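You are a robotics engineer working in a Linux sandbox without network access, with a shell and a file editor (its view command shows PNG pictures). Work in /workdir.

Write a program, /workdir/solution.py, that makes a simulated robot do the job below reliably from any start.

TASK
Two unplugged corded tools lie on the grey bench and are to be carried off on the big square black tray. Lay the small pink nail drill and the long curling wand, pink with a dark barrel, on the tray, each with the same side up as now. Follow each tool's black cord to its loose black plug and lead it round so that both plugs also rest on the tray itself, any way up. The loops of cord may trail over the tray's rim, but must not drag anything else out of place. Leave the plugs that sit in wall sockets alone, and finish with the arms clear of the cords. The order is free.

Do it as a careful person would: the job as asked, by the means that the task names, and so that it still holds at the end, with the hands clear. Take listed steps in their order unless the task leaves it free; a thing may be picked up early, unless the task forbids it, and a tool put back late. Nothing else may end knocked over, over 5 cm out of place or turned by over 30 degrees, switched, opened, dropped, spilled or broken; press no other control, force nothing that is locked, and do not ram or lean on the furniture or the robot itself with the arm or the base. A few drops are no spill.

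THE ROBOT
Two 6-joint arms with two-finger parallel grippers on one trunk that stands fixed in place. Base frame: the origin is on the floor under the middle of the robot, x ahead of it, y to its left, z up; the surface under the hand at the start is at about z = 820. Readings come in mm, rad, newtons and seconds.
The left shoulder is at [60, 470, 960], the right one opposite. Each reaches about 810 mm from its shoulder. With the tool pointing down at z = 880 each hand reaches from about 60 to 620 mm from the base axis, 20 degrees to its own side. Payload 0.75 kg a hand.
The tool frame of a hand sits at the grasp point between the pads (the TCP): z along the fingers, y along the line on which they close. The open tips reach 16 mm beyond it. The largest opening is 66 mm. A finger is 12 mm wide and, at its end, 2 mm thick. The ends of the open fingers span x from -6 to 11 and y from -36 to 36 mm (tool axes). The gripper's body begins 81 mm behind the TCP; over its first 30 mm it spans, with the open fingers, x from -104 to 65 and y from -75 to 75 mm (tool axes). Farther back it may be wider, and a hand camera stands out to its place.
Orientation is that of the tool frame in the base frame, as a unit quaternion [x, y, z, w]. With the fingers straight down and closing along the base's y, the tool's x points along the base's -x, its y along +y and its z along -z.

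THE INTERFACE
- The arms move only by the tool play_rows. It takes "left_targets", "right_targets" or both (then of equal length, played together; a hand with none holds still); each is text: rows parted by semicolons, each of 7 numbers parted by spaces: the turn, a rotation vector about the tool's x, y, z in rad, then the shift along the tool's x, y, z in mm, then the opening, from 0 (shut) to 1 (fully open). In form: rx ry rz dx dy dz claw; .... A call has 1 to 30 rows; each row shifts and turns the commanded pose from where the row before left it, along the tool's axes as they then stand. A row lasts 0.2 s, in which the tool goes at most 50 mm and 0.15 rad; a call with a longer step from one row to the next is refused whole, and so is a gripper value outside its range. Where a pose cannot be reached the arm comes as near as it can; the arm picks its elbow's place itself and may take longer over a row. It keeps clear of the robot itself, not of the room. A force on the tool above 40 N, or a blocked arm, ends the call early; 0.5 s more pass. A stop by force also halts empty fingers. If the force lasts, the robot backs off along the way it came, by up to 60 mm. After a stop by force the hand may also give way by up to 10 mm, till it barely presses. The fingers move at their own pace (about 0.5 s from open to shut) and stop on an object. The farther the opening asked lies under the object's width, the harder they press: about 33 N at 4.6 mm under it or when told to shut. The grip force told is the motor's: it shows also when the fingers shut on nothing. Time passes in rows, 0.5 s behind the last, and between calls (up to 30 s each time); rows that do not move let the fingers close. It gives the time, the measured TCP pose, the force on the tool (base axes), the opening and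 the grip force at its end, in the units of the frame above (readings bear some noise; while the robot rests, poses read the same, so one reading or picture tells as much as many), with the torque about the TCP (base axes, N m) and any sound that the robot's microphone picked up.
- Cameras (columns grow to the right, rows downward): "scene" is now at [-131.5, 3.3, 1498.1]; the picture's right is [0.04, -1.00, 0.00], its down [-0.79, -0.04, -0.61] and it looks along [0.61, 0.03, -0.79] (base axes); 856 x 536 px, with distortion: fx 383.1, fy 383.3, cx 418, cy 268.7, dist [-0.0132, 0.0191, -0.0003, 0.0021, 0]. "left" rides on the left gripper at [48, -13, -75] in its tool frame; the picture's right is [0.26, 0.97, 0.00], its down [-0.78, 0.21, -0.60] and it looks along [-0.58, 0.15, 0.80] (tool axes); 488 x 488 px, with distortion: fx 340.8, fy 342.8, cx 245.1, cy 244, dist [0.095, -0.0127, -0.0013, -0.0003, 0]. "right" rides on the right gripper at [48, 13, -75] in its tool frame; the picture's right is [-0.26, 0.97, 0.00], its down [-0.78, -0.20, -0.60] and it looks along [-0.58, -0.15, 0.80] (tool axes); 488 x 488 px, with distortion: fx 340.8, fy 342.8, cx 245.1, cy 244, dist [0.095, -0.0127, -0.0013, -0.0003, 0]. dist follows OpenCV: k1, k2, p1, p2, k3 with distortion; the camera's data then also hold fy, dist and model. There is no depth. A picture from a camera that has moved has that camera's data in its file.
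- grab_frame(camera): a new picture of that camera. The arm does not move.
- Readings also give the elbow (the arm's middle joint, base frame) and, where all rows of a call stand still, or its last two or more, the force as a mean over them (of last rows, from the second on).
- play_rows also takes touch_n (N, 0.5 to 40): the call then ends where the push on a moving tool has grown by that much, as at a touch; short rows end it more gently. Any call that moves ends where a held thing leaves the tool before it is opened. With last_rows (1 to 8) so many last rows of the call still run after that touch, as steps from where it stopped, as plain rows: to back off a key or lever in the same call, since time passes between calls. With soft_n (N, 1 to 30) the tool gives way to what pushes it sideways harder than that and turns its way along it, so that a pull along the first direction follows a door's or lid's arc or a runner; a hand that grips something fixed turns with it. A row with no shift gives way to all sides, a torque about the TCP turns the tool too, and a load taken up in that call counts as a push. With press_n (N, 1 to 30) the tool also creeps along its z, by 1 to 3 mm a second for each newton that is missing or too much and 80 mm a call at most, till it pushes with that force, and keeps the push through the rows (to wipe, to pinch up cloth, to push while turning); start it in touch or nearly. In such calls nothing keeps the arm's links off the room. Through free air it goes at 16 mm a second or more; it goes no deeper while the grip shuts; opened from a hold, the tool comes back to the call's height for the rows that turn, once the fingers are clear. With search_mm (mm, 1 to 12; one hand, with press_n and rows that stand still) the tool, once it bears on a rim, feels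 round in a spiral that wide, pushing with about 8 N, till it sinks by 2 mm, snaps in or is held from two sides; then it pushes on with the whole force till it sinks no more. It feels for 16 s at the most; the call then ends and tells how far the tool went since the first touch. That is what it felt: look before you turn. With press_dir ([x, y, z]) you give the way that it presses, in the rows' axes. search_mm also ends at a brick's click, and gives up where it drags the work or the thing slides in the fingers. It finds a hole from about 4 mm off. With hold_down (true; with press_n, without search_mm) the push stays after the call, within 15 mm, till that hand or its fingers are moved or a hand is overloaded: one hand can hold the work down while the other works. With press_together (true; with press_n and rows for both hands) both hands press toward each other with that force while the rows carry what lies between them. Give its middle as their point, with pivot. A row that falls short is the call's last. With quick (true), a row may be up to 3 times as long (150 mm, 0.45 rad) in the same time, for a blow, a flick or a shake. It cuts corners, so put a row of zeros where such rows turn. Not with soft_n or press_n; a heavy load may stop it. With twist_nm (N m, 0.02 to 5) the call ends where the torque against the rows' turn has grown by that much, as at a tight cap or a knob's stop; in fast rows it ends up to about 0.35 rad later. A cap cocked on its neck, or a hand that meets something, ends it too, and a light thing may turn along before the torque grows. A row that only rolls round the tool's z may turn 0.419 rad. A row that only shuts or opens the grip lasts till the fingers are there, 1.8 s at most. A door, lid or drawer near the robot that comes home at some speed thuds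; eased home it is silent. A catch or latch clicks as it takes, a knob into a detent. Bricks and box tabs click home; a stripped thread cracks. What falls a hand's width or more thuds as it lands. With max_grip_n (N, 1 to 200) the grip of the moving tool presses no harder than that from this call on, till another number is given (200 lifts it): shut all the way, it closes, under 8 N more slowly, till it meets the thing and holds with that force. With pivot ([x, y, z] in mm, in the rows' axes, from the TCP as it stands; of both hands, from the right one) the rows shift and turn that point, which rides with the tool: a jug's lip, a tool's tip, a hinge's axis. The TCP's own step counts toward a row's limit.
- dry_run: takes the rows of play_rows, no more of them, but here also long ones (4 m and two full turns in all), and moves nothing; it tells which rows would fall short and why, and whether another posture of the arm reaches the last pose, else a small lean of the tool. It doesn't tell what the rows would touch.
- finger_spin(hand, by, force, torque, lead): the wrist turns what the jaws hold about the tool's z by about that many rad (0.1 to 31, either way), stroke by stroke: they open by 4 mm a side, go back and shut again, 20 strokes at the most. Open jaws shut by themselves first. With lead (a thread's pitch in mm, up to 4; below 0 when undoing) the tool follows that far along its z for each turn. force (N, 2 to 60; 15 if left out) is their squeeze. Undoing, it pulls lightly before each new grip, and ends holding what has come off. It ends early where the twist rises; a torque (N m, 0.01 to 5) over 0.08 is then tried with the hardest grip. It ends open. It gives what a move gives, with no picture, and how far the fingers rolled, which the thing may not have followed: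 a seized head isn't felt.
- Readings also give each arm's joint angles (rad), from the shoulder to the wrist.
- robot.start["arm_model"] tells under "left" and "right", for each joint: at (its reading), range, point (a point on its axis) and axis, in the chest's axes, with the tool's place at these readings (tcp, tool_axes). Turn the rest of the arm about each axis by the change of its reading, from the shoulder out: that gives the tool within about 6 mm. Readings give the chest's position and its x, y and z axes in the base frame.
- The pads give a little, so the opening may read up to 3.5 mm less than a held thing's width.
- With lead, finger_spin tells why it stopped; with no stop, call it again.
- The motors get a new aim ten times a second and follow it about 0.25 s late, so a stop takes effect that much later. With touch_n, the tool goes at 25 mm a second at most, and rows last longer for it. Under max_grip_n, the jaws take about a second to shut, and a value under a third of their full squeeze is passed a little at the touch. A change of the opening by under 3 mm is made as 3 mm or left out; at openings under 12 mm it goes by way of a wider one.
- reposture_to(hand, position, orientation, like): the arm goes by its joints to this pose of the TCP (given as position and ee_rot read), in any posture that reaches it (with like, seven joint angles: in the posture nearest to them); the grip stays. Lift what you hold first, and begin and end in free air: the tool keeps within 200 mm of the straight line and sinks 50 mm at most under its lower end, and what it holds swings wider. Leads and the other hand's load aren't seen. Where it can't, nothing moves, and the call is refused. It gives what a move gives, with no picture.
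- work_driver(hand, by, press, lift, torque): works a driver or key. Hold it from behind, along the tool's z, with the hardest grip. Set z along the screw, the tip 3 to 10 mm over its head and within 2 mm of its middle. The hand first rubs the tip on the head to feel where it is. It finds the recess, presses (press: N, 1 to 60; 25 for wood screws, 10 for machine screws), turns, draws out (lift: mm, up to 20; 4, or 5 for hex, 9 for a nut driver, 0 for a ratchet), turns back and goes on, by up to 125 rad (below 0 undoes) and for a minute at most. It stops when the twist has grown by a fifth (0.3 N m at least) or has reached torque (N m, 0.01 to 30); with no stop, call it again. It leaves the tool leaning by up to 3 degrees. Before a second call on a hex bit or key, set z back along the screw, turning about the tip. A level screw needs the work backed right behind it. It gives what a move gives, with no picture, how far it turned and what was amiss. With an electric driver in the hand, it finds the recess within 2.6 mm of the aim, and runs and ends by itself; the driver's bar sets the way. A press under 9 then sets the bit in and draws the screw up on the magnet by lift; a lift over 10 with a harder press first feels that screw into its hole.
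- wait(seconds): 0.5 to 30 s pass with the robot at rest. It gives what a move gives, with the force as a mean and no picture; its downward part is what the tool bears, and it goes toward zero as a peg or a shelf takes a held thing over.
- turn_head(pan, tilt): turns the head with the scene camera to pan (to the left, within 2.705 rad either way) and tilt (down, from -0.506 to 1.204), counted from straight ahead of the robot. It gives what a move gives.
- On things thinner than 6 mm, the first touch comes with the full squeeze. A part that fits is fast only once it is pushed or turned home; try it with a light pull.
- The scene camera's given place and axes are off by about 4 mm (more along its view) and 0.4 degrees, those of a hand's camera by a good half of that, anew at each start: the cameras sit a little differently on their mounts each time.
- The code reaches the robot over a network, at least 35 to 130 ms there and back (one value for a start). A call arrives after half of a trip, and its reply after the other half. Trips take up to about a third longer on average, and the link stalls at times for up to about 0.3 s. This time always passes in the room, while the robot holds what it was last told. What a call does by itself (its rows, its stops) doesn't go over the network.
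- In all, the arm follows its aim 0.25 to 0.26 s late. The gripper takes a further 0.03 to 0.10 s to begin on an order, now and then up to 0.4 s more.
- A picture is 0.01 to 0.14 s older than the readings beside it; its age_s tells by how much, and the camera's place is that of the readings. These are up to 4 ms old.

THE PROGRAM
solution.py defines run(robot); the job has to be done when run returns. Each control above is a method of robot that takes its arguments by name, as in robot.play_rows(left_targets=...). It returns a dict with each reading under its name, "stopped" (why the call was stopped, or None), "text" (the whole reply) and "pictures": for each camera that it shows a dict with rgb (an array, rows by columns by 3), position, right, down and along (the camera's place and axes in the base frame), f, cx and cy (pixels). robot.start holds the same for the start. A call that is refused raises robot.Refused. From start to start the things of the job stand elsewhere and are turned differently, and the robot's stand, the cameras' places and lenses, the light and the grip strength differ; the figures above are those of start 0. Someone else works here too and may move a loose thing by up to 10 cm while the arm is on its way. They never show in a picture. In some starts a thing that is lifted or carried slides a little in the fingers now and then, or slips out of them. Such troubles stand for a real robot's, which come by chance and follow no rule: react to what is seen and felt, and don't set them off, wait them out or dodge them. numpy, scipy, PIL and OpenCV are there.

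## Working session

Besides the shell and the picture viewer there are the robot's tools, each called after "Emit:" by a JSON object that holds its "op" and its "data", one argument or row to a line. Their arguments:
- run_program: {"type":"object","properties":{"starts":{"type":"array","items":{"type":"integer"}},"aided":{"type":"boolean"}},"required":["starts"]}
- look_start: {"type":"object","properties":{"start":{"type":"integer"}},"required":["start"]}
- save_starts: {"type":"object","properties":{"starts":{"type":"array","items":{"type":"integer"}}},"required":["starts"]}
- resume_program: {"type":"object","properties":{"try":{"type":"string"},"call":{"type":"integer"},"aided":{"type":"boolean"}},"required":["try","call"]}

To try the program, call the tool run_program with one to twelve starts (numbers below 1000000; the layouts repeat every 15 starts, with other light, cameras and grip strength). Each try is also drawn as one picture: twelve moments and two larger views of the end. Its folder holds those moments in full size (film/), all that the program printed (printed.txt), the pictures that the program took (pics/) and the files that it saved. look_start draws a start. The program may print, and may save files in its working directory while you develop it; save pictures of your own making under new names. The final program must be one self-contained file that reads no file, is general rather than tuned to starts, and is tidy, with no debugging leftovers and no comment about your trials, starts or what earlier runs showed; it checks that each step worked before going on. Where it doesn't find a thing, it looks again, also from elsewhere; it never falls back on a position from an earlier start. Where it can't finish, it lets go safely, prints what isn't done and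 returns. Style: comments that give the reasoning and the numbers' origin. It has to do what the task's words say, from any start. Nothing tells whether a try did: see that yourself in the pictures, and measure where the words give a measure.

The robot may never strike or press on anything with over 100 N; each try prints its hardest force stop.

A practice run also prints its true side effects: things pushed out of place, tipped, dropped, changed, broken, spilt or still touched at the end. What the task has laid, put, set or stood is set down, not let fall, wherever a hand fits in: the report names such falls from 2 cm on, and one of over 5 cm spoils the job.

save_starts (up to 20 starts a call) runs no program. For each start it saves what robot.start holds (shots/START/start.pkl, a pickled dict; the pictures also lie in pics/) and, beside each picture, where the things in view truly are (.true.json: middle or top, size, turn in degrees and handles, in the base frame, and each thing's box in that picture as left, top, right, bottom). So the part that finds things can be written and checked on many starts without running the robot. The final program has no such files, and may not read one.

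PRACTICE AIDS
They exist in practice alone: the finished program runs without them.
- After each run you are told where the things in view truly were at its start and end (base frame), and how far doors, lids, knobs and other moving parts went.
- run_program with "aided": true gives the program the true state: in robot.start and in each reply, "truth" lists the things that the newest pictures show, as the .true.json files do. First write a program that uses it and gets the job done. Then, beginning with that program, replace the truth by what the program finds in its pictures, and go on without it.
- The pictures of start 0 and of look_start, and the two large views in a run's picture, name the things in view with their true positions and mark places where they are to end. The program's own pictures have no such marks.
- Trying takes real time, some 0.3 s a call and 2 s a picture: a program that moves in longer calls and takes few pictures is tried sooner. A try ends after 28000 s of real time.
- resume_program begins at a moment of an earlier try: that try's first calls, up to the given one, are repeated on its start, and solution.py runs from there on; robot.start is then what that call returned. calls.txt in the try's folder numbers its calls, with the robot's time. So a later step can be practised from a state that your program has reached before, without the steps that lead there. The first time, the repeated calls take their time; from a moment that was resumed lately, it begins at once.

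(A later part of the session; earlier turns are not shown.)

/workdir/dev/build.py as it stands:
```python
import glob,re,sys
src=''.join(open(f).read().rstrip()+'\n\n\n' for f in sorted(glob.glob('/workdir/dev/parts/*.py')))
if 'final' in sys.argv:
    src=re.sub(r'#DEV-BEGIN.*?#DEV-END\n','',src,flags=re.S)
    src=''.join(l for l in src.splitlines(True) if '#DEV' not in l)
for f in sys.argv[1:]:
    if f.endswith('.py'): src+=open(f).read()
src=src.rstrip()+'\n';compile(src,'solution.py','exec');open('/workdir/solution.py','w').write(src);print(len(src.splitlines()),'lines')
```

```bash
cd /workdir/dev && cat parts/00_head.py parts/10_things.py parts/90_job.py parts/99_dev.py
```

```text
"""Lay a nail drill, a curling wand and their two plugs on the black tray.

The program works in rounds. It parks the arms, surveys the bench with the head
camera and traces each cord from its tool to its plug. It then tries out many ways
of carrying the next thing on a model of the cord, and takes the one that drags
nothing and leaves the loop on the bench. The hand camera guides each grasp. The
next survey checks the result, and whatever is not on the tray is taken again.

Units are mm, rad and N; places are in the base frame.
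"""
import contextlib
import copy
from types import SimpleNamespace

import cv2
import numpy as np
from scipy import ndimage
from scipy.spatial.transform import Rotation

UP = np.array([0.0, 0.0, 1.0])
BENCH_Z = 820.0                 # given with the task
TRAY_HALF = 150.0               # the tray is 300 mm square,
TRAY_INNER = 145.0              # with a rim about 5 mm thick
TRAY_FLOOR = BENCH_Z + 4.0
TRAY_RIM = BENCH_Z + 14.0
CORD_RADIUS = 3.5


# ---------------------------------------------------------------- geometry

def wrap(angle):
    return (angle + np.pi) % (2 * np.pi) - np.pi


def length(v):
    return np.linalg.norm(v, axis=-1)


def unit(v):
    return v / np.maximum(length(v), 1e-9)[..., None]


def heading(v):
    return np.arctan2(v[..., 1], v[..., 0])


def along(angle):
    """The level unit vector(s) with this heading."""
    return np.stack([np.cos(angle), np.sin(angle), np.zeros_like(angle)], -1)


def turn(vector):
    """Rotation matrices for rotation vectors of any leading shape."""
    vector = np.asarray(vector, float)
    return Rotation.from_rotvec(vector.reshape(-1, 3)).as_matrix().reshape(vector.shape + (3,))


def turn_z(angle):
    return turn(np.multiply.outer(angle, UP))


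def resample(line, count):
    """So many points, evenly spaced along a polyline."""
    run = np.r_[0, np.cumsum(length(np.diff(line, axis=0)))]
    at = np.linspace(0, run[-1], count)
    return np.stack([np.interp(at, run, column) for column in line.T], -1)


def ramp(value, zero, one):
    """A soft threshold: 0 at `zero`, 1 at `one`."""
    return np.clip((value - zero) / (one - zero), 0.0, 1.0)


def rounded_box(low, high, radius):
    """Points whose convex hull is a box with rounded edges."""
    low, high = np.add(low, radius), np.subtract(high, radius)
    grid = np.stack(np.meshgrid(*[[-1, -0.45, -0.01, 0.01, 0.45, 1]] * 3), -1).reshape(-1, 3)
    normals = unit(grid[np.abs(grid).max(1) == 1])
    return np.where(normals > 0, high, low) + radius * normals


def climb(score, start, steps, halvings=4):
    """Pattern search for the maximum of `score`; returns (value, parameters)."""
    best, steps = np.array(start, float), np.array(steps, float)
    value = score(best)
    for _ in range(halvings):
        for _ in range(12):
            before = value
            for move in np.diag(steps)[steps > 0]:
                for trial in (best + move, best - move):
                    result = score(trial)
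                    if result > value:
                        value, best = result, trial
                        break
            if value == before:
                break
        steps /= 2
    return value, best
# ---------------------------------------------------------------- the things

class Shape:
    """A thing's measures. Its frame sits in the middle of the part that is gripped,
    with x pointing away from the cord and z up."""

    def __init__(self, name, size, rounding, rest, anchor, outline, grasp, widths):
        self.name = name
        self.size = np.array(size, float)
        self.body = rounded_box(-self.size / 2, self.size / 2, rounding)
        self.rest = rest                            # the frame's height over its support
        self.anchor = np.array([anchor, 0.0, 0.0])  # where the cord begins
        self.discs = np.array(outline, float)       # the footprint as discs: x, y, radius
        self.grasp = np.array(grasp, float)         # the TCP's place
        self.widths = widths                        # what a sound grip on it may read


# Measured on the things. The fingers keep off the rocker switches, which sit on top
# near the middle of both bodies, and take the tools near their centres of mass.
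DRILL = Shape("nail drill", (130, 28, 28), 10, 14, -65,
              [(-52, 0, 21), (-26, 0, 15), (0, 0, 15), (26, 0, 15), (52, 0, 15),
               (74, 0, 9), (92, 0, 6), (110, 0, 6)], (-14, 0, 8), (22, 38))
WAND = Shape("curling wand", (140, 34, 34), 10, 25, -70,
             [(-57, -11, 13), (-57, 11, 13), (-30, 0, 18), (0, 0, 18), (30, 0, 18), (55, 0, 18),
              (70, -22, 10), (70, 22, 10), (85, 0, 13), (110, 0, 13), (135, 0, 13),
              (162, 0, 13), (190, 0, 13), (217, 0, 15)], (38, 0, 2), (28, 44))
PLUG = Shape("plug", (39, 35, 25), 5, 30, -36, [(0, 0, 26), (-28, 0, 8)], (0, 0, -1), (20, 54))
CORD_LENGTH = {DRILL: 870.0, WAND: 770.0}   # from the tool's rear end to the plug's sleeve

WAND_BARREL = rounded_box((66, -12.5, -12.5), (220, 12.5, 12.5), 11)
WAND_TIP = rounded_box((212, -12.5, -12.5), (230, 12.5, 12.5), 8)
PLUG_SLEEVE = rounded_box((-37, -5.5, -5.5), (-15, 5.5, 5.5), 4)
TRAY_SIZE = (2 * TRAY_HALF, 2 * TRAY_HALF, TRAY_RIM - BENCH_Z)
SCALE_SIZE = (220, 170, 18)
SCALE_TOP = BENCH_Z + SCALE_SIZE[2]
MIXER_SIZE = (270, 170, 20)     # its foot; the column stands at the far end


class Pose:
    """A place, a heading of the x axis, a roll about that axis, and its dip."""

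    def __init__(self, position, yaw, roll=0.0, dip=0.0):
        self.position, self.yaw, self.roll, self.dip = np.array(position, float), float(yaw), roll, dip
        (cy, cr, cd), (sy, sr, sd) = np.cos([yaw, roll, dip]), np.sin([yaw, roll, dip])
        self.axes = (np.array([[cy * cd, -sy, cy * sd], [sy * cd, cy, sy * sd], [-sd, 0, cd]])
                     @ np.array([[1, 0, 0], [0, cr, -sr], [0, sr, cr]]))

    def place(self, points):
        return np.asarray(points, float) @ self.axes.T + self.position

    def local(self, points):
        return (points - self.position) @ self.axes


def standing_box(size):
    return rounded_box((-size[0] / 2, -size[1] / 2, 0), (size[0] / 2, size[1] / 2, size[2]), 4)


def outside(pose, size, points):
    """How far the points lie outside a box's footprint; negative inside."""
    return (np.abs(pose.local(points)[..., :2]) - np.array(size[:2]) / 2).max(-1)


def parts_of(shape, pose):
    """A thing's convex parts, for its silhouette."""
    extras = {DRILL: [], WAND: [WAND_BARREL, WAND_TIP], PLUG: [PLUG_SLEEVE]}[shape]
    return [pose.place(part) for part in [shape.body] + extras]
# ---------------------------------------------------------------- the job

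HEAD_POSES = ((0.0, 0.88), (0.2, 0.98), (-0.2, 0.98), (0.0, 0.75))  # the first shows the whole bench
MOST_ROUNDS = 18    # four moves do the job if nothing goes wrong
NEAR = np.array([0.0, 0.0, -45.0])      # the fingertips are still just above the thing


class Job:
    def __init__(self, robot):
        self.robot = robot
        self.arms = {side: Arm(robot, side) for side in (1, -1)}
        self.rng = np.random.default_rng(0)
        self.survey = None
        self.greys = {}         # the bench's colour in each hand camera
        self.histories = {WAND: History(), DRILL: History()}
        self.expected, self.sighted, self.missed = {}, {}, []       # hints for the next survey
        self.confirmed = set()  # the tools whose plugs the survey has from a hand camera
        self.wand_goal = None   # kept free while the drill goes first

    def picture(self, camera):
        return shot(self.robot, camera)  #DEV
        return self.robot.grab_frame(camera=camera)["pictures"][camera]

    def look(self):
        """Park the arms and survey the bench, from other head poses too if a thing is missing."""
        self.park()
        self.survey = None
        for pan, tilt in HEAD_POSES:
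            self.robot.turn_head(pan=pan, tilt=tilt)
            try:
                self.survey = Survey(self.picture("scene"), self.expected, self.sighted, self.missed)
                break
            except NotFound:
                if (pan, tilt) == HEAD_POSES[-1]:
                    raise
        survey = self.survey
        keep_survey(self)  #DEV
        self.confirmed, self.sighted = set(self.sighted), {}
        self.expected = {shape: np.vstack([line, survey.plugs[shape].position])
                         for shape, line in survey.lines.items()}
        for arm in self.arms.values():
            if arm not in self.greys:
                self.greys[arm] = View(self.picture(arm.name), survey.bare_bench()).grey

    def park(self):
        for arm in self.arms.values():
            if length(arm.aim - shoulder_of(arm.side) - PARK) > 30:
                arm.park()

    def plan_for(self, shape):
        """(planner, moves) for this tool and its plug; no moves if nothing is left to do."""
        survey, history = self.survey, self.histories[shape]
        if all(survey.on_tray(shape)):
            if survey.lines[shape][:, 0].min() > BASE_EDGE or not history.touch_ups:
                return None, []
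            history.touch_ups -= 1
        planner = Planner(survey, shape, history, self.rng, self.wand_goal)
        cost, history.plan = planner.search()  #DEV
        note("PLAN", shape.name, cost, *["\n      %s" % m for m in history.plan])  #DEV
        return planner, history.plan  #DEV
        history.plan = planner.search()[1]
        return planner, history.plan

    def plan(self):
        """The wand goes first, as it fits only along a diagonal, unless it would come to
        lie on the drill's cord."""
        if self.wand_goal is not None:
            planner, moves = self.plan_for(DRILL)
            if len(moves):
                return planner, moves
            self.wand_goal = None
        planner, moves = self.plan_for(WAND)
        if not len(moves):
            return self.plan_for(DRILL)
        goals = [Pose((m[GOAL_X], m[GOAL_Y], TRAY_FLOOR), m[GOAL_YAW]) for m in moves if not m[END]]
        if goals and self.histories[DRILL].first_rest is None:
            if gaps(discs_at(WAND, goals[-1].position, goals[-1].yaw), planner.bench.other_cord).min() < 15:
                self.wand_goal = goals[-1]
                return self.plan_for(DRILL)
        return planner, moves

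    def grasp(self, arm, planner, seen, move):
        """Take hold of a thing, with two looks on the way down. Returns its pose as this
        arm's readings have it, or None if the plan has to be made anew."""
        tool, shape = planner.shapes[0], planner.shapes[int(move[END])]
        confirmed = shape is PLUG and tool in self.confirmed

        def hand_for(pose):
            positions, axes = hand_paths(planner.bench, shape, pose.position[None], np.array([pose.yaw]),
                                         move[None], count=2)
            return positions[0, 0], axes[0, 0]

        def close_up(expected, spread):
            view = View(self.picture(arm.name), self.survey.bare_bench(), self.greys[arm])
            pose, match = plug_close_up(view, expected, spread) if shape is PLUG else tool_close_up(view, shape, expected)
            keep_close(shape, expected, pose, match, self.greys[arm])  #DEV
            # The silhouette's size is a poor measure of height, so it counts only in part.
            height = seen.position[2] + np.clip(0.4 * (pose.position[2] - seen.position[2]), -4, 6)
            yaw = expected.yaw + wrap(2 * (pose.yaw - expected.yaw)) / 2 if confirmed else pose.yaw
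            return Pose(view.at_height(pose.position, height), yaw) if match > 0.48 else None

        def differs(pose, other, distance):
            return length(pose.position - other.position) > distance or abs(wrap(pose.yaw - other.yaw)) > 0.33

        position, axes = hand_for(seen)
        hover = position + axes @ HOVER
        arm.swing(hover + 30 * UP, axes)
        arm.follow([hover], [within_reach(arm.side, hover, axes)], 30)
        pose = close_up(seen, 16)
        if pose is None:
            if not any(length(seen.position - place) < 25 for place in self.missed):
                self.missed.append(seen.position)
                return None
            pose = seen     # the head has now seen it there twice; the grip will tell
        elif confirmed and length(pose.position - seen.position) < 32:
            # A tumbled plug looks different from each side; the closing fingers square it up.
            pose = Pose(pose.position, seen.yaw + np.clip(pose.yaw - seen.yaw, -0.3, 0.3))
        elif differs(pose, seen, 32):
            if shape is PLUG:
                self.sighted[tool] = pose
            return None
        position, axes = hand_for(pose)
        arm.arrive(position + axes @ NEAR, axes, 20)
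        closer = close_up(pose, 5)
        if closer is not None and not differs(closer, pose, 14):
            pose = closer
        arm.arrive(*hand_for(pose), 15)
        arm.set_opening(0.0)
        if not shape.widths[0] < arm.width < shape.widths[1]:
            arm.set_opening(FULL_OPENING)
            return None
        return pose

    def set_down(self, arm, position, axes):
        """Lower the thing till it bears on what is under it, and let go."""
        arm.arrive(position - 3 * UP, axes, 10)
        arm.set_opening(arm.width + 16)     # no wider, for the neighbours' sake

    def follow_tray(self, position, axes):
        """A pose of the hand, moved along with the tray if that has been shifted."""
        old = self.survey.tray
        new = self.survey.tray_in(self.picture("scene"))
        note("tray shift", new.position - old.position, new.yaw - old.yaw)  #DEV
        if length(new.position - old.position) < 12 or outside(old, TRAY_SIZE, position) > 0:
            return position, axes
        return new.place(old.local(position)), new.axes @ old.axes.T @ axes

    def carry(self, arm, positions, axes):
        """Take the held thing along a path and set it down; if the way is blocked, back
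        where it was. Returns whether it has got to the path's end."""
        arrived = False
        way = positions[:, 2] > positions[-1, 2] + 30
        try:
            arm.follow(positions[way], axes[way], 25)
            goal, goal_axes = self.follow_tray(positions[-1], axes[-1])
            arm.follow([goal + (arm.aim[2] - goal[2]) * UP, goal + 22 * UP], [goal_axes] * 2, 20)
            arrived = True
        except Stopped as stop:
            note("STOP", stop)  #DEV
            arm.set_opening(0.0)
            if arm.width < 15:      # it has slipped out
                return False
            goal, goal_axes = positions[0], axes[0]
            reached = length(positions - arm.position).argmin()
            arm.follow(positions[reached:0:-1], axes[reached:0:-1], 25)
        self.set_down(arm, goal, goal_axes)
        return arrived

    def perform(self, planner, move):
        end, arm = int(move[END]), self.arms[move[SIDE]]
        tool, shape = planner.shapes[0], planner.shapes[end]
        seen = (self.survey.tools, self.survey.plugs)[end][tool]
        keep_plan(planner, move)  #DEV
        pose = self.grasp(arm, planner, seen, move)
        if pose is None:
            note("NO GRASP")  #DEV
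            return
        future = planner.advance(planner.now.take([0]), end, move[None])
        # The hand's and the head's views differ mostly by the arm's own error, which it
        # has at the goal as well.
        move = move.copy()
        move[[GOAL_X, GOAL_Y]] += np.clip(0.6 * (pose.position - seen.position)[:2], -9, 9)
        move[GOAL_YAW] += wrap(pose.yaw - seen.yaw)
        positions, axes = hand_paths(planner.bench, shape, pose.position[None], np.array([pose.yaw]),
                                     move[None], spacing=15)
        if self.carry(arm, positions[0], axes[0]):
            self.expected[tool], history = np.vstack([future.root, future.nodes()[0]]), planner.history
            history.plan, history.last_end = history.plan[1:], end
            history.detours += planner.done[end] or outside(planner.tray, TRAY_SIZE, positions[0, -1]) > 0

    def let_go(self, arm):
        """After a stop: if the hand still holds something, lower it till it touches, then open."""
        if arm.opening > 0:
            return
        if arm.width > 15 and arm.aim[2] > BENCH_Z + 40:
            with contextlib.suppress(Stopped):
                arm.follow([np.r_[arm.aim[:2], BENCH_Z + 30]], [arm.aim_axes], 8)
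        with contextlib.suppress(Stopped):
            arm.set_opening(arm.width + 16)

    def work(self):
        """Go on till a survey shows nothing left to do. Returns what is not done."""
        self.look()
        for _ in range(MOST_ROUNDS):
            planner, moves = self.plan()
            if len(moves):
                try:
                    self.perform(planner, moves[0])
                except Stopped:
                    note("STOPPED")  #DEV
                    self.let_go(self.arms[moves[0][SIDE]])
                self.look()
            elif all(self.survey.on_tray(WAND) + self.survey.on_tray(DRILL)):
                break
        undone = []
        for shape, line in self.survey.lines.items():
            checks = zip(self.survey.on_tray(shape) + [line[:, 0].min() > BASE_EDGE - 10],
                         (" is not on the tray", "'s plug is not on the tray", "'s cord may touch the robot"))
            undone += ["the " + shape.name + fault for good, fault in checks if not good]
        return undone


def run(robot):
    global SAVE; SAVE = True  #DEV
    job = Job(robot)
    try:
        undone = job.work()
    except NotFound as missing:
        undone = ["cannot find %s, so the job is left as it stands" % missing]
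    except robot.Refused as refusal:
        undone = ["the robot refused a move (%s), so the job is left as it stands" % refusal]
        for arm in job.arms.values():
            with contextlib.suppress(robot.Refused):
                arm.aim, arm.aim_axes = arm.position, arm.axes
                job.let_go(arm)
                arm.park()
    print("Not done: " + "; ".join(undone) if undone else "Both tools and both plugs lie on the tray.")
#DEV-BEGIN
import pickle
LOG = []
SHOTS = []
def note(*a):
    np.set_printoptions(precision=2, suppress=True, linewidth=200)
    LOG.append(' '.join('%.2f' % x if isinstance(x, (float, np.floating)) else str(x) for x in a))
    if SAVE: open('log.txt', 'a').write(LOG[-1] + '\n')
SAVE = False
def dump(): pickle.dump(SHOTS, open('shots.pkl', 'wb'))
def flat(p): return np.r_[p.position, p.yaw, p.roll, p.dip]
def shot(robot, cam):
    r = robot.grab_frame(camera=cam)
    SHOTS.append(dict(tag='', cam=cam, pic=r['pictures'][cam], truth=r.get('truth')))
    dump()
    return r['pictures'][cam]
def keep_survey(job):
    s = job.survey
    SHOTS[-1].update(tag='survey', expected={k.name: v for k, v in job.expected.items()}, sighted={k.name: flat(v) for k, v in job.sighted.items()}, missed=list(job.missed),
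        tools={k.name: flat(v) for k, v in s.tools.items()}, plugs={k.name: flat(v) for k, v in s.plugs.items()}, lines={k.name: v for k, v in s.lines.items()}, tray=flat(s.tray))
    note('SURVEY', len(SHOTS) - 1, *[(k.name[:4], int(s.on_tray(k)[0]), int(s.on_tray(k)[1]), int(s.lines[k][:, 0].min())) for k in s.tools]); dump()
def keep_close(shape, expected, pose, match, grey):
    SHOTS[-1].update(tag='close', shape=shape.name, expected=flat(expected), pose=flat(pose), match=match, grey=grey)
    note('close', len(SHOTS) - 1, shape.name, (pose.position - expected.position).round(1), wrap(pose.yaw - expected.yaw), pose.roll, 'match', match); dump()
def keep_plan(planner, move):
    e = int(move[END]); f = planner.now.take([0])
    p = hand_paths(planner.bench, planner.shapes[e], f.places[:, e], f.yaws[:, e], move[None], count=20)[0][0]
    planner.advance(f, e, move[None])
    [s for s in SHOTS if s['tag'] == 'survey'][-1].update(move=move, tool=planner.shapes[0].name, path=p, future=np.vstack([f.root, f.nodes()[0]]), wand=None if planner.wand is None else flat(planner.wand)); dump()
#DEV-END
```

```bash
cd /workdir/dev && python build.py && cat parts/60_model.py parts/65_reach.py parts/70_bench.py
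```

```text
1838 lines
# ---------------------------------------------------------------- the cord's model

LINKS = 16              # about 55 mm each; the last one is the plug
BENDING_LENGTH = 185.0  # the cube root of stiffness over weight per length
FRICTION = 0.45
PLUG_FRICTION = 0.22    # a plug tumbles over its pins sooner than it would slide
PLUG_WEIGHT = 1100.0    # forces are counted in mm of cord that weigh as much
ROOT_STIFFNESS = 3.0    # of the joint in the tool, against the others
MEMORY = 0.8            # how far a cord strives back to the shape in which it first lay


def skew(v):
    matrix = np.zeros(v.shape + (3,), v.dtype)
    matrix[..., [2, 0, 1], [1, 2, 0]] = v
    return matrix - matrix.swapaxes(-1, -2)


def small_turn(v):
    """Like turn(), for short vectors, and much quicker (Cayley's formula)."""
    half = skew(v / 2)
    return np.eye(3, dtype=v.dtype) + (half + half @ half) * (2 / (1 + (v * v).sum(-1) / 4))[..., None, None]


def turn_between(start, end):
    """The rotation vectors, in the base frame, that take one set of frames to another."""
    m = end @ np.ascontiguousarray(start.swapaxes(-1, -2))
    sine = (m - m.swapaxes(-1, -2))[..., [2, 0, 1], [1, 2, 0]]
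    size = length(sine) + 1e-6
    return sine * (np.arctan2(size, m[..., 0, 0] + m[..., 1, 1] + m[..., 2, 2] - 1) / size)[..., None]


class Cords:
    """Many copies of one cord: a chain of springy links, fixed in its tool, that sags,
    slides on the bench with friction and catches under the scale's plate. Each
    link's frame has x along it."""

    FIELDS = ("root", "root_axes", "frames", "rest", "stuck", "load", "tension", "stiffness", "friction",
              "beside", "shove")
    CHAIN = 2 * np.eye(LINKS) - np.eye(LINKS, k=1) - np.eye(LINKS, k=-1)
    MOVED_BY = np.kron(np.tri(LINKS), np.ones((3, 3))).astype(np.float32)

    def __init__(self, shape, pose, points):
        """One cord, at ease as it runs through these points, the last being the plug's middle."""
        self.root, self.root_axes = pose.place(shape.anchor), pose.axes
        steps = np.diff(np.vstack([self.root, points]), axis=0)
        link = length(steps[:-1]).mean()
        self.lengths = np.float32(length(steps))
        self.weights = np.float32([link] * (LINKS - 1) + [PLUG_WEIGHT])
        self.radii = np.float32([CORD_RADIUS] * (LINKS - 2) + [PLUG.rest - 4] * 2)
        self.frames = turn_z(heading(steps)) @ turn(np.outer(np.arcsin(unit(steps)[:, 2]), (0, -1, 0)))
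        self.rest = np.vstack([pose.axes[None], self.frames[:-1]]).swapaxes(1, 2) @ self.frames
        self.stuck, self.load, self.tension = points[:, :2], self.weights, self.weights
        self.stiffness, self.friction = BENDING_LENGTH ** 3 / link, [FRICTION] * (LINKS - 2) + [PLUG_FRICTION] * 2
        self.beside = np.zeros(LINKS)   # which nodes are beside the scale, not above it
        self.shove = 0.0                # the force on the scale
        for name in Cords.FIELDS:
            setattr(self, name, np.float32([getattr(self, name)]))

    def take(self, index):
        """Copies of the cords with these indices."""
        other = copy.copy(self)
        for name in self.FIELDS:
            setattr(other, name, getattr(self, name)[np.asarray(index)])
        return other

    def nodes(self):
        return self.root[:, None] + np.cumsum(self.lengths[:, None] * self.frames[..., 0], 1)

    def moments(self):
        """The moment with which each joint turns the link after it."""
        eased = np.concatenate([self.root_axes[:, None], self.frames[:, :-1]], 1) @ self.rest
        moments = self.stiffness[:, None, None] * turn_between(self.frames, eased)
        moments[:, 0] *= ROOT_STIFFNESS
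        return moments

    def energy(self):
        """What the cords' bends have stored."""
        return (self.moments() ** 2).sum((1, 2)) / (2 * self.stiffness)

    def settle(self, ground, plug=None, pull=None):
        """Let the cords come to rest, by a few Newton steps on the links' turns.

        `plug` holds the plugs' (positions, axes) while they are in the hand. `pull` ties
        the nodes to where they stick with springs this stiff, in place of friction.
        """
        count, eye = len(self.root), np.eye(3, dtype=np.float32)
        chain = self.CHAIN.copy()
        chain[-1, -1] = 1 if plug is None else 31
        chain[0, 0] = 1 + ROOT_STIFFNESS
        springs = self.stiffness[:, None, None] * np.kron(chain + 0.02 * np.eye(LINKS), eye).astype(np.float32)
        for _ in range(4):
            tangents = self.frames[..., 0]
            arms, nodes = self.lengths[:, None] * tangents, self.nodes()
            moments = self.moments()
            torques = moments.copy()
            torques[:, :-1] -= moments[:, 1:]

            # Each node is held along three directions: away from the scale, by its side and by
            # friction; along that side, by friction; and off the ground.
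            floor, slope_x, slope_y, out_x, out_y, offset = np.moveaxis(ground[cell_of(nodes)], -1, 0)
            ways = np.stack([out_x, out_y, 0 * floor, -out_y, out_x, 0 * floor,
                             -slope_x, -slope_y, 0 * floor + 1], -1).reshape(count, LINKS, 3, 3)
            apart, underside = out_x * nodes[..., 0] + out_y * nodes[..., 1] + offset, nodes[..., 2] - self.radii
            # The plate overhangs, so a node that has come against the side can't slip off upward.
            low = underside < (BENCH_Z + SCALE_TOP) / 2
            self.beside = np.where(self.beside, low | (apart < 10), low & (apart > 0))
            gap = underside - np.where((apart < 0) & ~self.beside, SCALE_TOP, floor) - 1
            side = np.float32(120) * (self.beside & (apart < self.radii))
            slip = nodes[..., :2] - self.stuck
            firm = np.empty_like(nodes)
            firm[..., :2] = (self.friction * self.load / np.maximum(length(slip), 2)
                             if pull is None else pull)[..., None]
            firm[..., 2] = self.weights / (1 + np.maximum(gap, 0))
            pushes = -firm * np.dstack([(ways[..., :2, :2] @ slip[..., None])[..., 0], np.minimum(gap, 0)])
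            firm[..., 0] += side
            pushes[..., 0] += side * (self.radii - apart)
            if plug is not None:
                ways[:, -1], firm[:, -1] = eye, 500
                pushes[:, -1] = 500 * (plug[0] - nodes[:, -1])
                torques[:, -1] += 30 * self.stiffness[:, None] * turn_between(self.frames[:, -1], plug[1])

            levers = skew(arms).reshape(count, -1, 3)
            torques += np.cross(arms, self.carried(pushes, ways))
            slopes = ways.reshape(count, -1, 3) @ levers.swapaxes(1, 2) * self.MOVED_BY
            system = slopes.swapaxes(1, 2) @ (slopes * (firm + 0.1).reshape(count, -1, 1)) + springs
            swing = (self.tension * self.lengths)[..., None, None] * (
                eye - tangents[..., None] * tangents[..., None, :])     # a taut link resists turning
            np.einsum("biaic->biac", system.reshape(count, LINKS, 3, LINKS, 3))[...] += swing
            step = np.linalg.solve(system, torques.reshape(count, -1, 1))
            pushes -= firm * (slopes @ step).reshape(firm.shape)
            self.load = 0.5 * self.load + 0.5 * np.where(gap < 3, pushes[..., 2], 0).clip(0, 3 * self.weights)
            self.tension = length(self.carried(pushes, ways))
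            step *= 0.5 / np.maximum(np.abs(step).max(1, keepdims=True), 0.5)
            self.frames = small_turn(step.reshape(arms.shape)) @ self.frames
        self.shove = length(((pushes[..., 0].clip(0) * (side > 0))[..., None] * ways[:, :, 0])[:, :-1].sum(1))
        if pull is None:
            slip = self.nodes()[..., :2] - self.stuck
            self.stuck = self.stuck + slip * (1 - 2 / np.maximum(length(slip), 2))[..., None]

    def carried(self, pushes, ways):
        """The force that each link passes on."""
        forces = (pushes[..., None, :] @ ways)[..., 0, :]
        forces[..., 2] -= self.weights
        return np.cumsum(forces[:, ::-1], 1)[:, ::-1]
# ---------------------------------------------------------------- what the arms can do

UPPER_ARM, FOREARM, HAND = 306.0, 300.0, 200.0      # from the robot's arm model
WRIST_REACH = 570.0     # of 606: stretched further, the joints' friction passes for a collision
DOWN = np.diag([-1.0, 1.0, -1.0])

# The fingers' backs and the corners of the gripper's body and camera, in the tool frame.
HAND_POINTS = np.array([(x, y, -40) for x in (-15, 20) for y in (-52, 52)]
                       + [(x, y, -81) for x in (-45, 45) for y in (-75, 0, 75)]
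                       + [(-104, 0, -95), (70, 0, -70), (0, 0, -200)], float)


def shoulder_of(side):
    """Side is 1 for the left arm and -1 for the right one."""
    return np.array([60.0, 0.0, 960.0]) + np.multiply.outer(side, (0.0, 470.0, 0.0))


def within_reach(side, position, axes):
    """The hand's axes, leant away from the shoulder just enough for the wrist to reach."""
    out, fingers = position - shoulder_of(side), axes[..., 2]
    far = length(out)
    allowed = np.arccos(np.clip((far ** 2 + HAND ** 2 - WRIST_REACH ** 2) / (2 * HAND * far), -1, 1))
    actual = np.arccos(np.clip((fingers * out).sum(-1) / far, -1, 1))
    return turn(unit(np.cross(fingers, out)) * np.maximum(actual - allowed, 0)[..., None]) @ axes


def posture(side, positions, axes):
    """The wrist's place from the shoulder and its three joints' angles, with the elbow up,
    along paths of the hand."""
    wrist = positions - HAND * axes[..., 2] - shoulder_of(side)
    far = length(wrist)
    slope = np.arcsin(wrist[..., 2] / far) - np.arccos(
        np.clip((far ** 2 + FOREARM ** 2 - UPPER_ARM ** 2) / (2 * far * FOREARM), -1, 1))
    forearm = along(heading(wrist)) * np.cos(slope)[..., None] + np.multiply.outer(np.sin(slope), UP)
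    level, hinge = along(heading(wrist) + np.pi / 2), unit(np.cross(forearm, axes[..., 2]))
    bend = np.arccos(np.clip((forearm * axes[..., 2]).sum(-1), -1, 1))
    twist = np.arccos(np.clip((level * hinge).sum(-1), -1, 1))
    roll = np.unwrap(np.arctan2((hinge * axes[..., 0]).sum(-1), (hinge * axes[..., 1]).sum(-1)))
    return wrist, twist, bend, np.abs(roll)


def strain(side, positions, axes):
    """A cost for paths of the hand; infinite where a joint would come near its end or
    the wrist would pass through straight."""
    wrist, twist, bend, roll = posture(side, positions, axes)
    far = length(wrist)
    barred = ((far > WRIST_REACH + 2) | (far < 150) | (twist > 1.3) | (bend < 0.33) | (bend > 2.05)
              | (roll > 2.8) | (np.abs(heading(wrist)) > 1.9) | (length(wrist[..., :2]) < 110))
    return np.where(barred, np.inf, 0.3 * ramp(far, 540, 570) + 0.6 * ramp(bend, 0.55, 0.33)
                    + 0.5 * ramp(roll, 2.4, 2.8) + 0.5 * ramp(twist, 0.7, 1.3)).max(-1)
# ---------------------------------------------------------------- the bench as one cord meets it

def discs_at(shape, positions, yaws):
    """A thing's footprint as discs (x, y, radius), for one pose or many."""
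    return shape.discs @ turn_z(yaws).swapaxes(-1, -2) + (positions * (1, 1, 0))[..., None, :]


def gaps(first, second):
    """For each of the first discs, the gap to the nearest of the second."""
    first, second = first[..., None, :], second[..., None, :, :]
    return (length(first[..., :2] - second[..., :2]) - first[..., 2] - second[..., 2]).min(-1)


def tray_margin(tray, shape, discs):
    """How far inside the rim a thing lies. A plug's sleeve may stand out over it."""
    discs = discs[..., :1, :] if shape is PLUG else discs
    return (TRAY_INNER - TRAY_HALF - outside(tray, TRAY_SIZE, discs) - discs[..., 2]).min(-1)


def as_discs(nodes):
    return nodes * (1, 1, 0) + (0, 0, CORD_RADIUS)


class Bench:
    """Maps of all but one tool and its plug: the ground on which its cord lies, what
    that cord may drag or catch on, and what the hand has to clear."""

    def __init__(self, survey, shape):
        view, self.survey = survey.view, survey
        self.height, self.drag, self.snag = np.zeros((3,) + GRID.shape[:2], np.float32)
        on_bench = (GRID[..., 0] > survey.front_edge + 20) & (np.abs(GRID[..., 1]) < 740)
        free = on_bench & ~grown(view.from_above(survey.big + survey.covered, TRACE_Z) > 0.5, 14)

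        def region(image, radius):
            return opened((view.from_above(image, TRACE_Z) > 0.5) & free, radius)

        # Drag is the cost of each mm that a cord slides on a thing: light ones go along.
        # Snag is the cost of each mm that it presses on into a thing's side.
        foil = region(ndimage.binary_closing(blur(view.blue, 1.5) < -0.04, iterations=3), 20)
        self.add(grown(foil, 6), 1, drag=0.06)
        coloured = region(view.gaudy, 3)
        coloured |= region(view.pink, 3) & grown(coloured, 45)
        standing = region(view.light > 1.14, 10) & ~grown(foil, 10) | coloured & (GRID[..., 0] > 690)
        if survey.mixer is not None:
            standing &= outside(survey.mixer, MIXER_SIZE, GRID) > 30
        standing &= (GRID[..., 0] > 660) | (np.abs(GRID[..., 1]) > 540) & (GRID[..., 0] > 480)    # not glare
        self.add(grown(standing, 10), 150, drag=0.01)
        self.add(grown(coloured & ~standing, 14), 18, drag=0.06, snag=0.06)     # hair clips
        if survey.mixer is not None:
            self.add(outside(survey.mixer, MIXER_SIZE, GRID) < 8, MIXER_SIZE[2], drag=0.001, snag=0.02)
        rim = outside(survey.tray, TRAY_SIZE, GRID)
        self.add(rim < 6, TRAY_SIZE[2], snag=0.004)
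        self.add(rim < -11, TRAY_FLOOR - BENCH_Z)

        other = DRILL if shape is WAND else WAND
        self.others = np.vstack([discs_at(s, p.position, p.yaw)
                                 for s, p in ((other, survey.tools[other]), (PLUG, survey.plugs[other]))])
        self.other_cord = as_discs(survey.lines[other])
        self.add(np.any([grown(marked(self.others[self.others[:, 2] > r - 8]), r) for r in (12, 20, 28)], 0),
                 36, drag=0.01, snag=0.03)

        # For each cell: the ground's height and slope, and the scale's nearest side as a plane.
        lying = blur(self.height * (self.height < 100), 5)
        self.off_scale = GRID[..., 0] + 1e3
        if survey.scale is not None:
            plate = opened(outside(survey.scale, SCALE_SIZE, GRID) < 0, 25)
            self.off_scale = blur(distance_to(plate) - distance_to(~plate), 2)
            self.add(self.off_scale < 8, SCALE_SIZE[2], drag=0.002)
        self.outward = along(heading(np.dstack(np.gradient(self.off_scale))))
        self.ground = np.float32(np.dstack([BENCH_Z + lying, *np.gradient(lying, CELL), self.outward[..., :2],
                                            self.off_scale - (self.outward * GRID).sum(-1)]))
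        self.tall = np.where(self.height > 100, 320, self.height)   # any of them may be the lamp
        self.tall[MAP_X < 200] = 20                                 # the robot's base
        self.tall[MAP_X > 800] = 300                                # the row of bottles
        for side in (1, -1):
            self.tall[length((GRID - shoulder_of(side))[..., :2]) < 100] = 200
        if survey.mixer is not None:
            x, y, _ = np.moveaxis(survey.mixer.local(GRID), -1, 0)
            self.tall[(np.abs(y) < 55) & (x > -140)] = 500          # its head overhangs its foot
            self.add((np.abs(y) < 50) & (x > 50), 500, drag=0.02)
        self.overhung = ramp(distance_to(self.tall > 400), 50, 0)
        self.room = distance_to((self.tall > 0) | ~on_bench)
        self.cord = self.cord_points(shape)
        self.way_round = None if survey.scale is None else self.way_along_cord()

    def add(self, mask, height, drag=0.0, snag=0.0):
        self.height[mask], self.drag[mask], self.snag[mask] = height, drag, snag

    def cord_points(self, shape):
        """The traced cord as the model's nodes: on the ground, and rising to its two ends."""
        survey, view = self.survey, self.survey.view
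        tool, plug, line = survey.tools[shape], survey.plugs[shape], survey.lines[shape].copy()
        line[[0, -1]] = view.at_height(np.array([tool.place(shape.anchor), plug.place(PLUG.anchor)]), TRACE_Z)
        points = resample(line, LINKS)[1:]
        cells = cell_of(points)
        depth = -self.off_scale[cells]
        z = self.ground[cells][:, 0] + CORD_RADIUS
        if depth.max() < 25:    # a cord that only skirts the scale lies beside or behind it
            points += self.outward[cells] * (depth + 6).clip(0)[:, None]
        else:
            z += SCALE_SIZE[2] * ramp(depth, -70, -10)
        z[-3:] = np.maximum(z[-3:], plug.position[2] - np.array([20, 10, 0]))
        z[0] = max(z[0], tool.position[2] - 6)
        return np.vstack([view.at_height(points, z), plug.position])

    def way_along_cord(self):
        """Waypoints that lead the plug back along its cord, above the scale and ever higher.
        The height stays under the length passed, so the cord peels off the bench slack."""
        scale, heights = self.survey.scale, np.array([250.0, 330, 420, 505, 570, 580])
        passed = [250, 370, 460, 540, 620, 740]
        points = scale.local(resample(self.cord[::-1], 760)[passed])
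        points = scale.place(np.clip(points, (-np.inf, -SCALE_SIZE[1] / 2, 0), (np.inf, SCALE_SIZE[1] / 2, 0)))
        shoulder = shoulder_of(np.sign(scale.position[1]))
        out = (points - shoulder) * (1, 1, 0)
        reach = np.sqrt((WRIST_REACH + HAND - 35) ** 2 - (BENCH_Z + heights - shoulder[2]) ** 2)
        return points - unit(out) * (length(out) - reach).clip(0)[:, None] + np.outer(heights, UP)

    def rubbing(self, before, after):
        """The cost of one step of the cords' motion."""
        cells = cell_of(after)
        top, moved = BENCH_Z + self.height[cells], np.maximum(length((after - before)[..., :2]) - 0.5, 0)
        return (moved * (self.drag[cells] * ramp(after[..., 2] - top, 22, 6)
                         + self.snag[cells] * ramp(before[..., 2] - top, -1, -10)
                         + 0.03 * self.overhung[cells] * ramp(after[..., 2] - BENCH_Z, 100, 170))).max(-1)

    def nearing(self, before, after):
        """The cost of a low stretch of cord closing in on the scale sideways, as if to slip under it."""
        cells = cell_of(after)
        outward, tangents = self.outward[cells], unit(np.gradient(after, axis=1))
        closing = (((before - after) * outward).sum(-1) - 0.3).clip(0) * (1 - (tangents * outward).sum(-1) ** 2)
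        return 0.15 * (closing * ramp(self.off_scale[cells], 50, 15) * ramp(after[..., 2] - SCALE_TOP, 1, -8)).max(-1)

    def lasso(self, cords):
        """How surely each cord lies round the scale, as seen from the tray."""
        cells = cell_of(cords)
        beyond = (self.outward[cells] * unit(cords - self.survey.tray.position)).sum(-1)
        return ramp((ramp(cords[..., 2] - SCALE_TOP, 5, -5) * ramp(self.off_scale[cells], 160, 100)
                     * ramp(beyond, 0.2, 0.6)).mean(-1), 0.18, 0.33)

    def bumping(self, points, clearance):
        """The cost of these points of a hand or its load coming near what stands about."""
        room = points[..., 2] - BENCH_Z - self.tall[cell_of(points)]
        return 6 * ramp(room.reshape(len(points), -1).min(1), clearance, clearance - 25)
```

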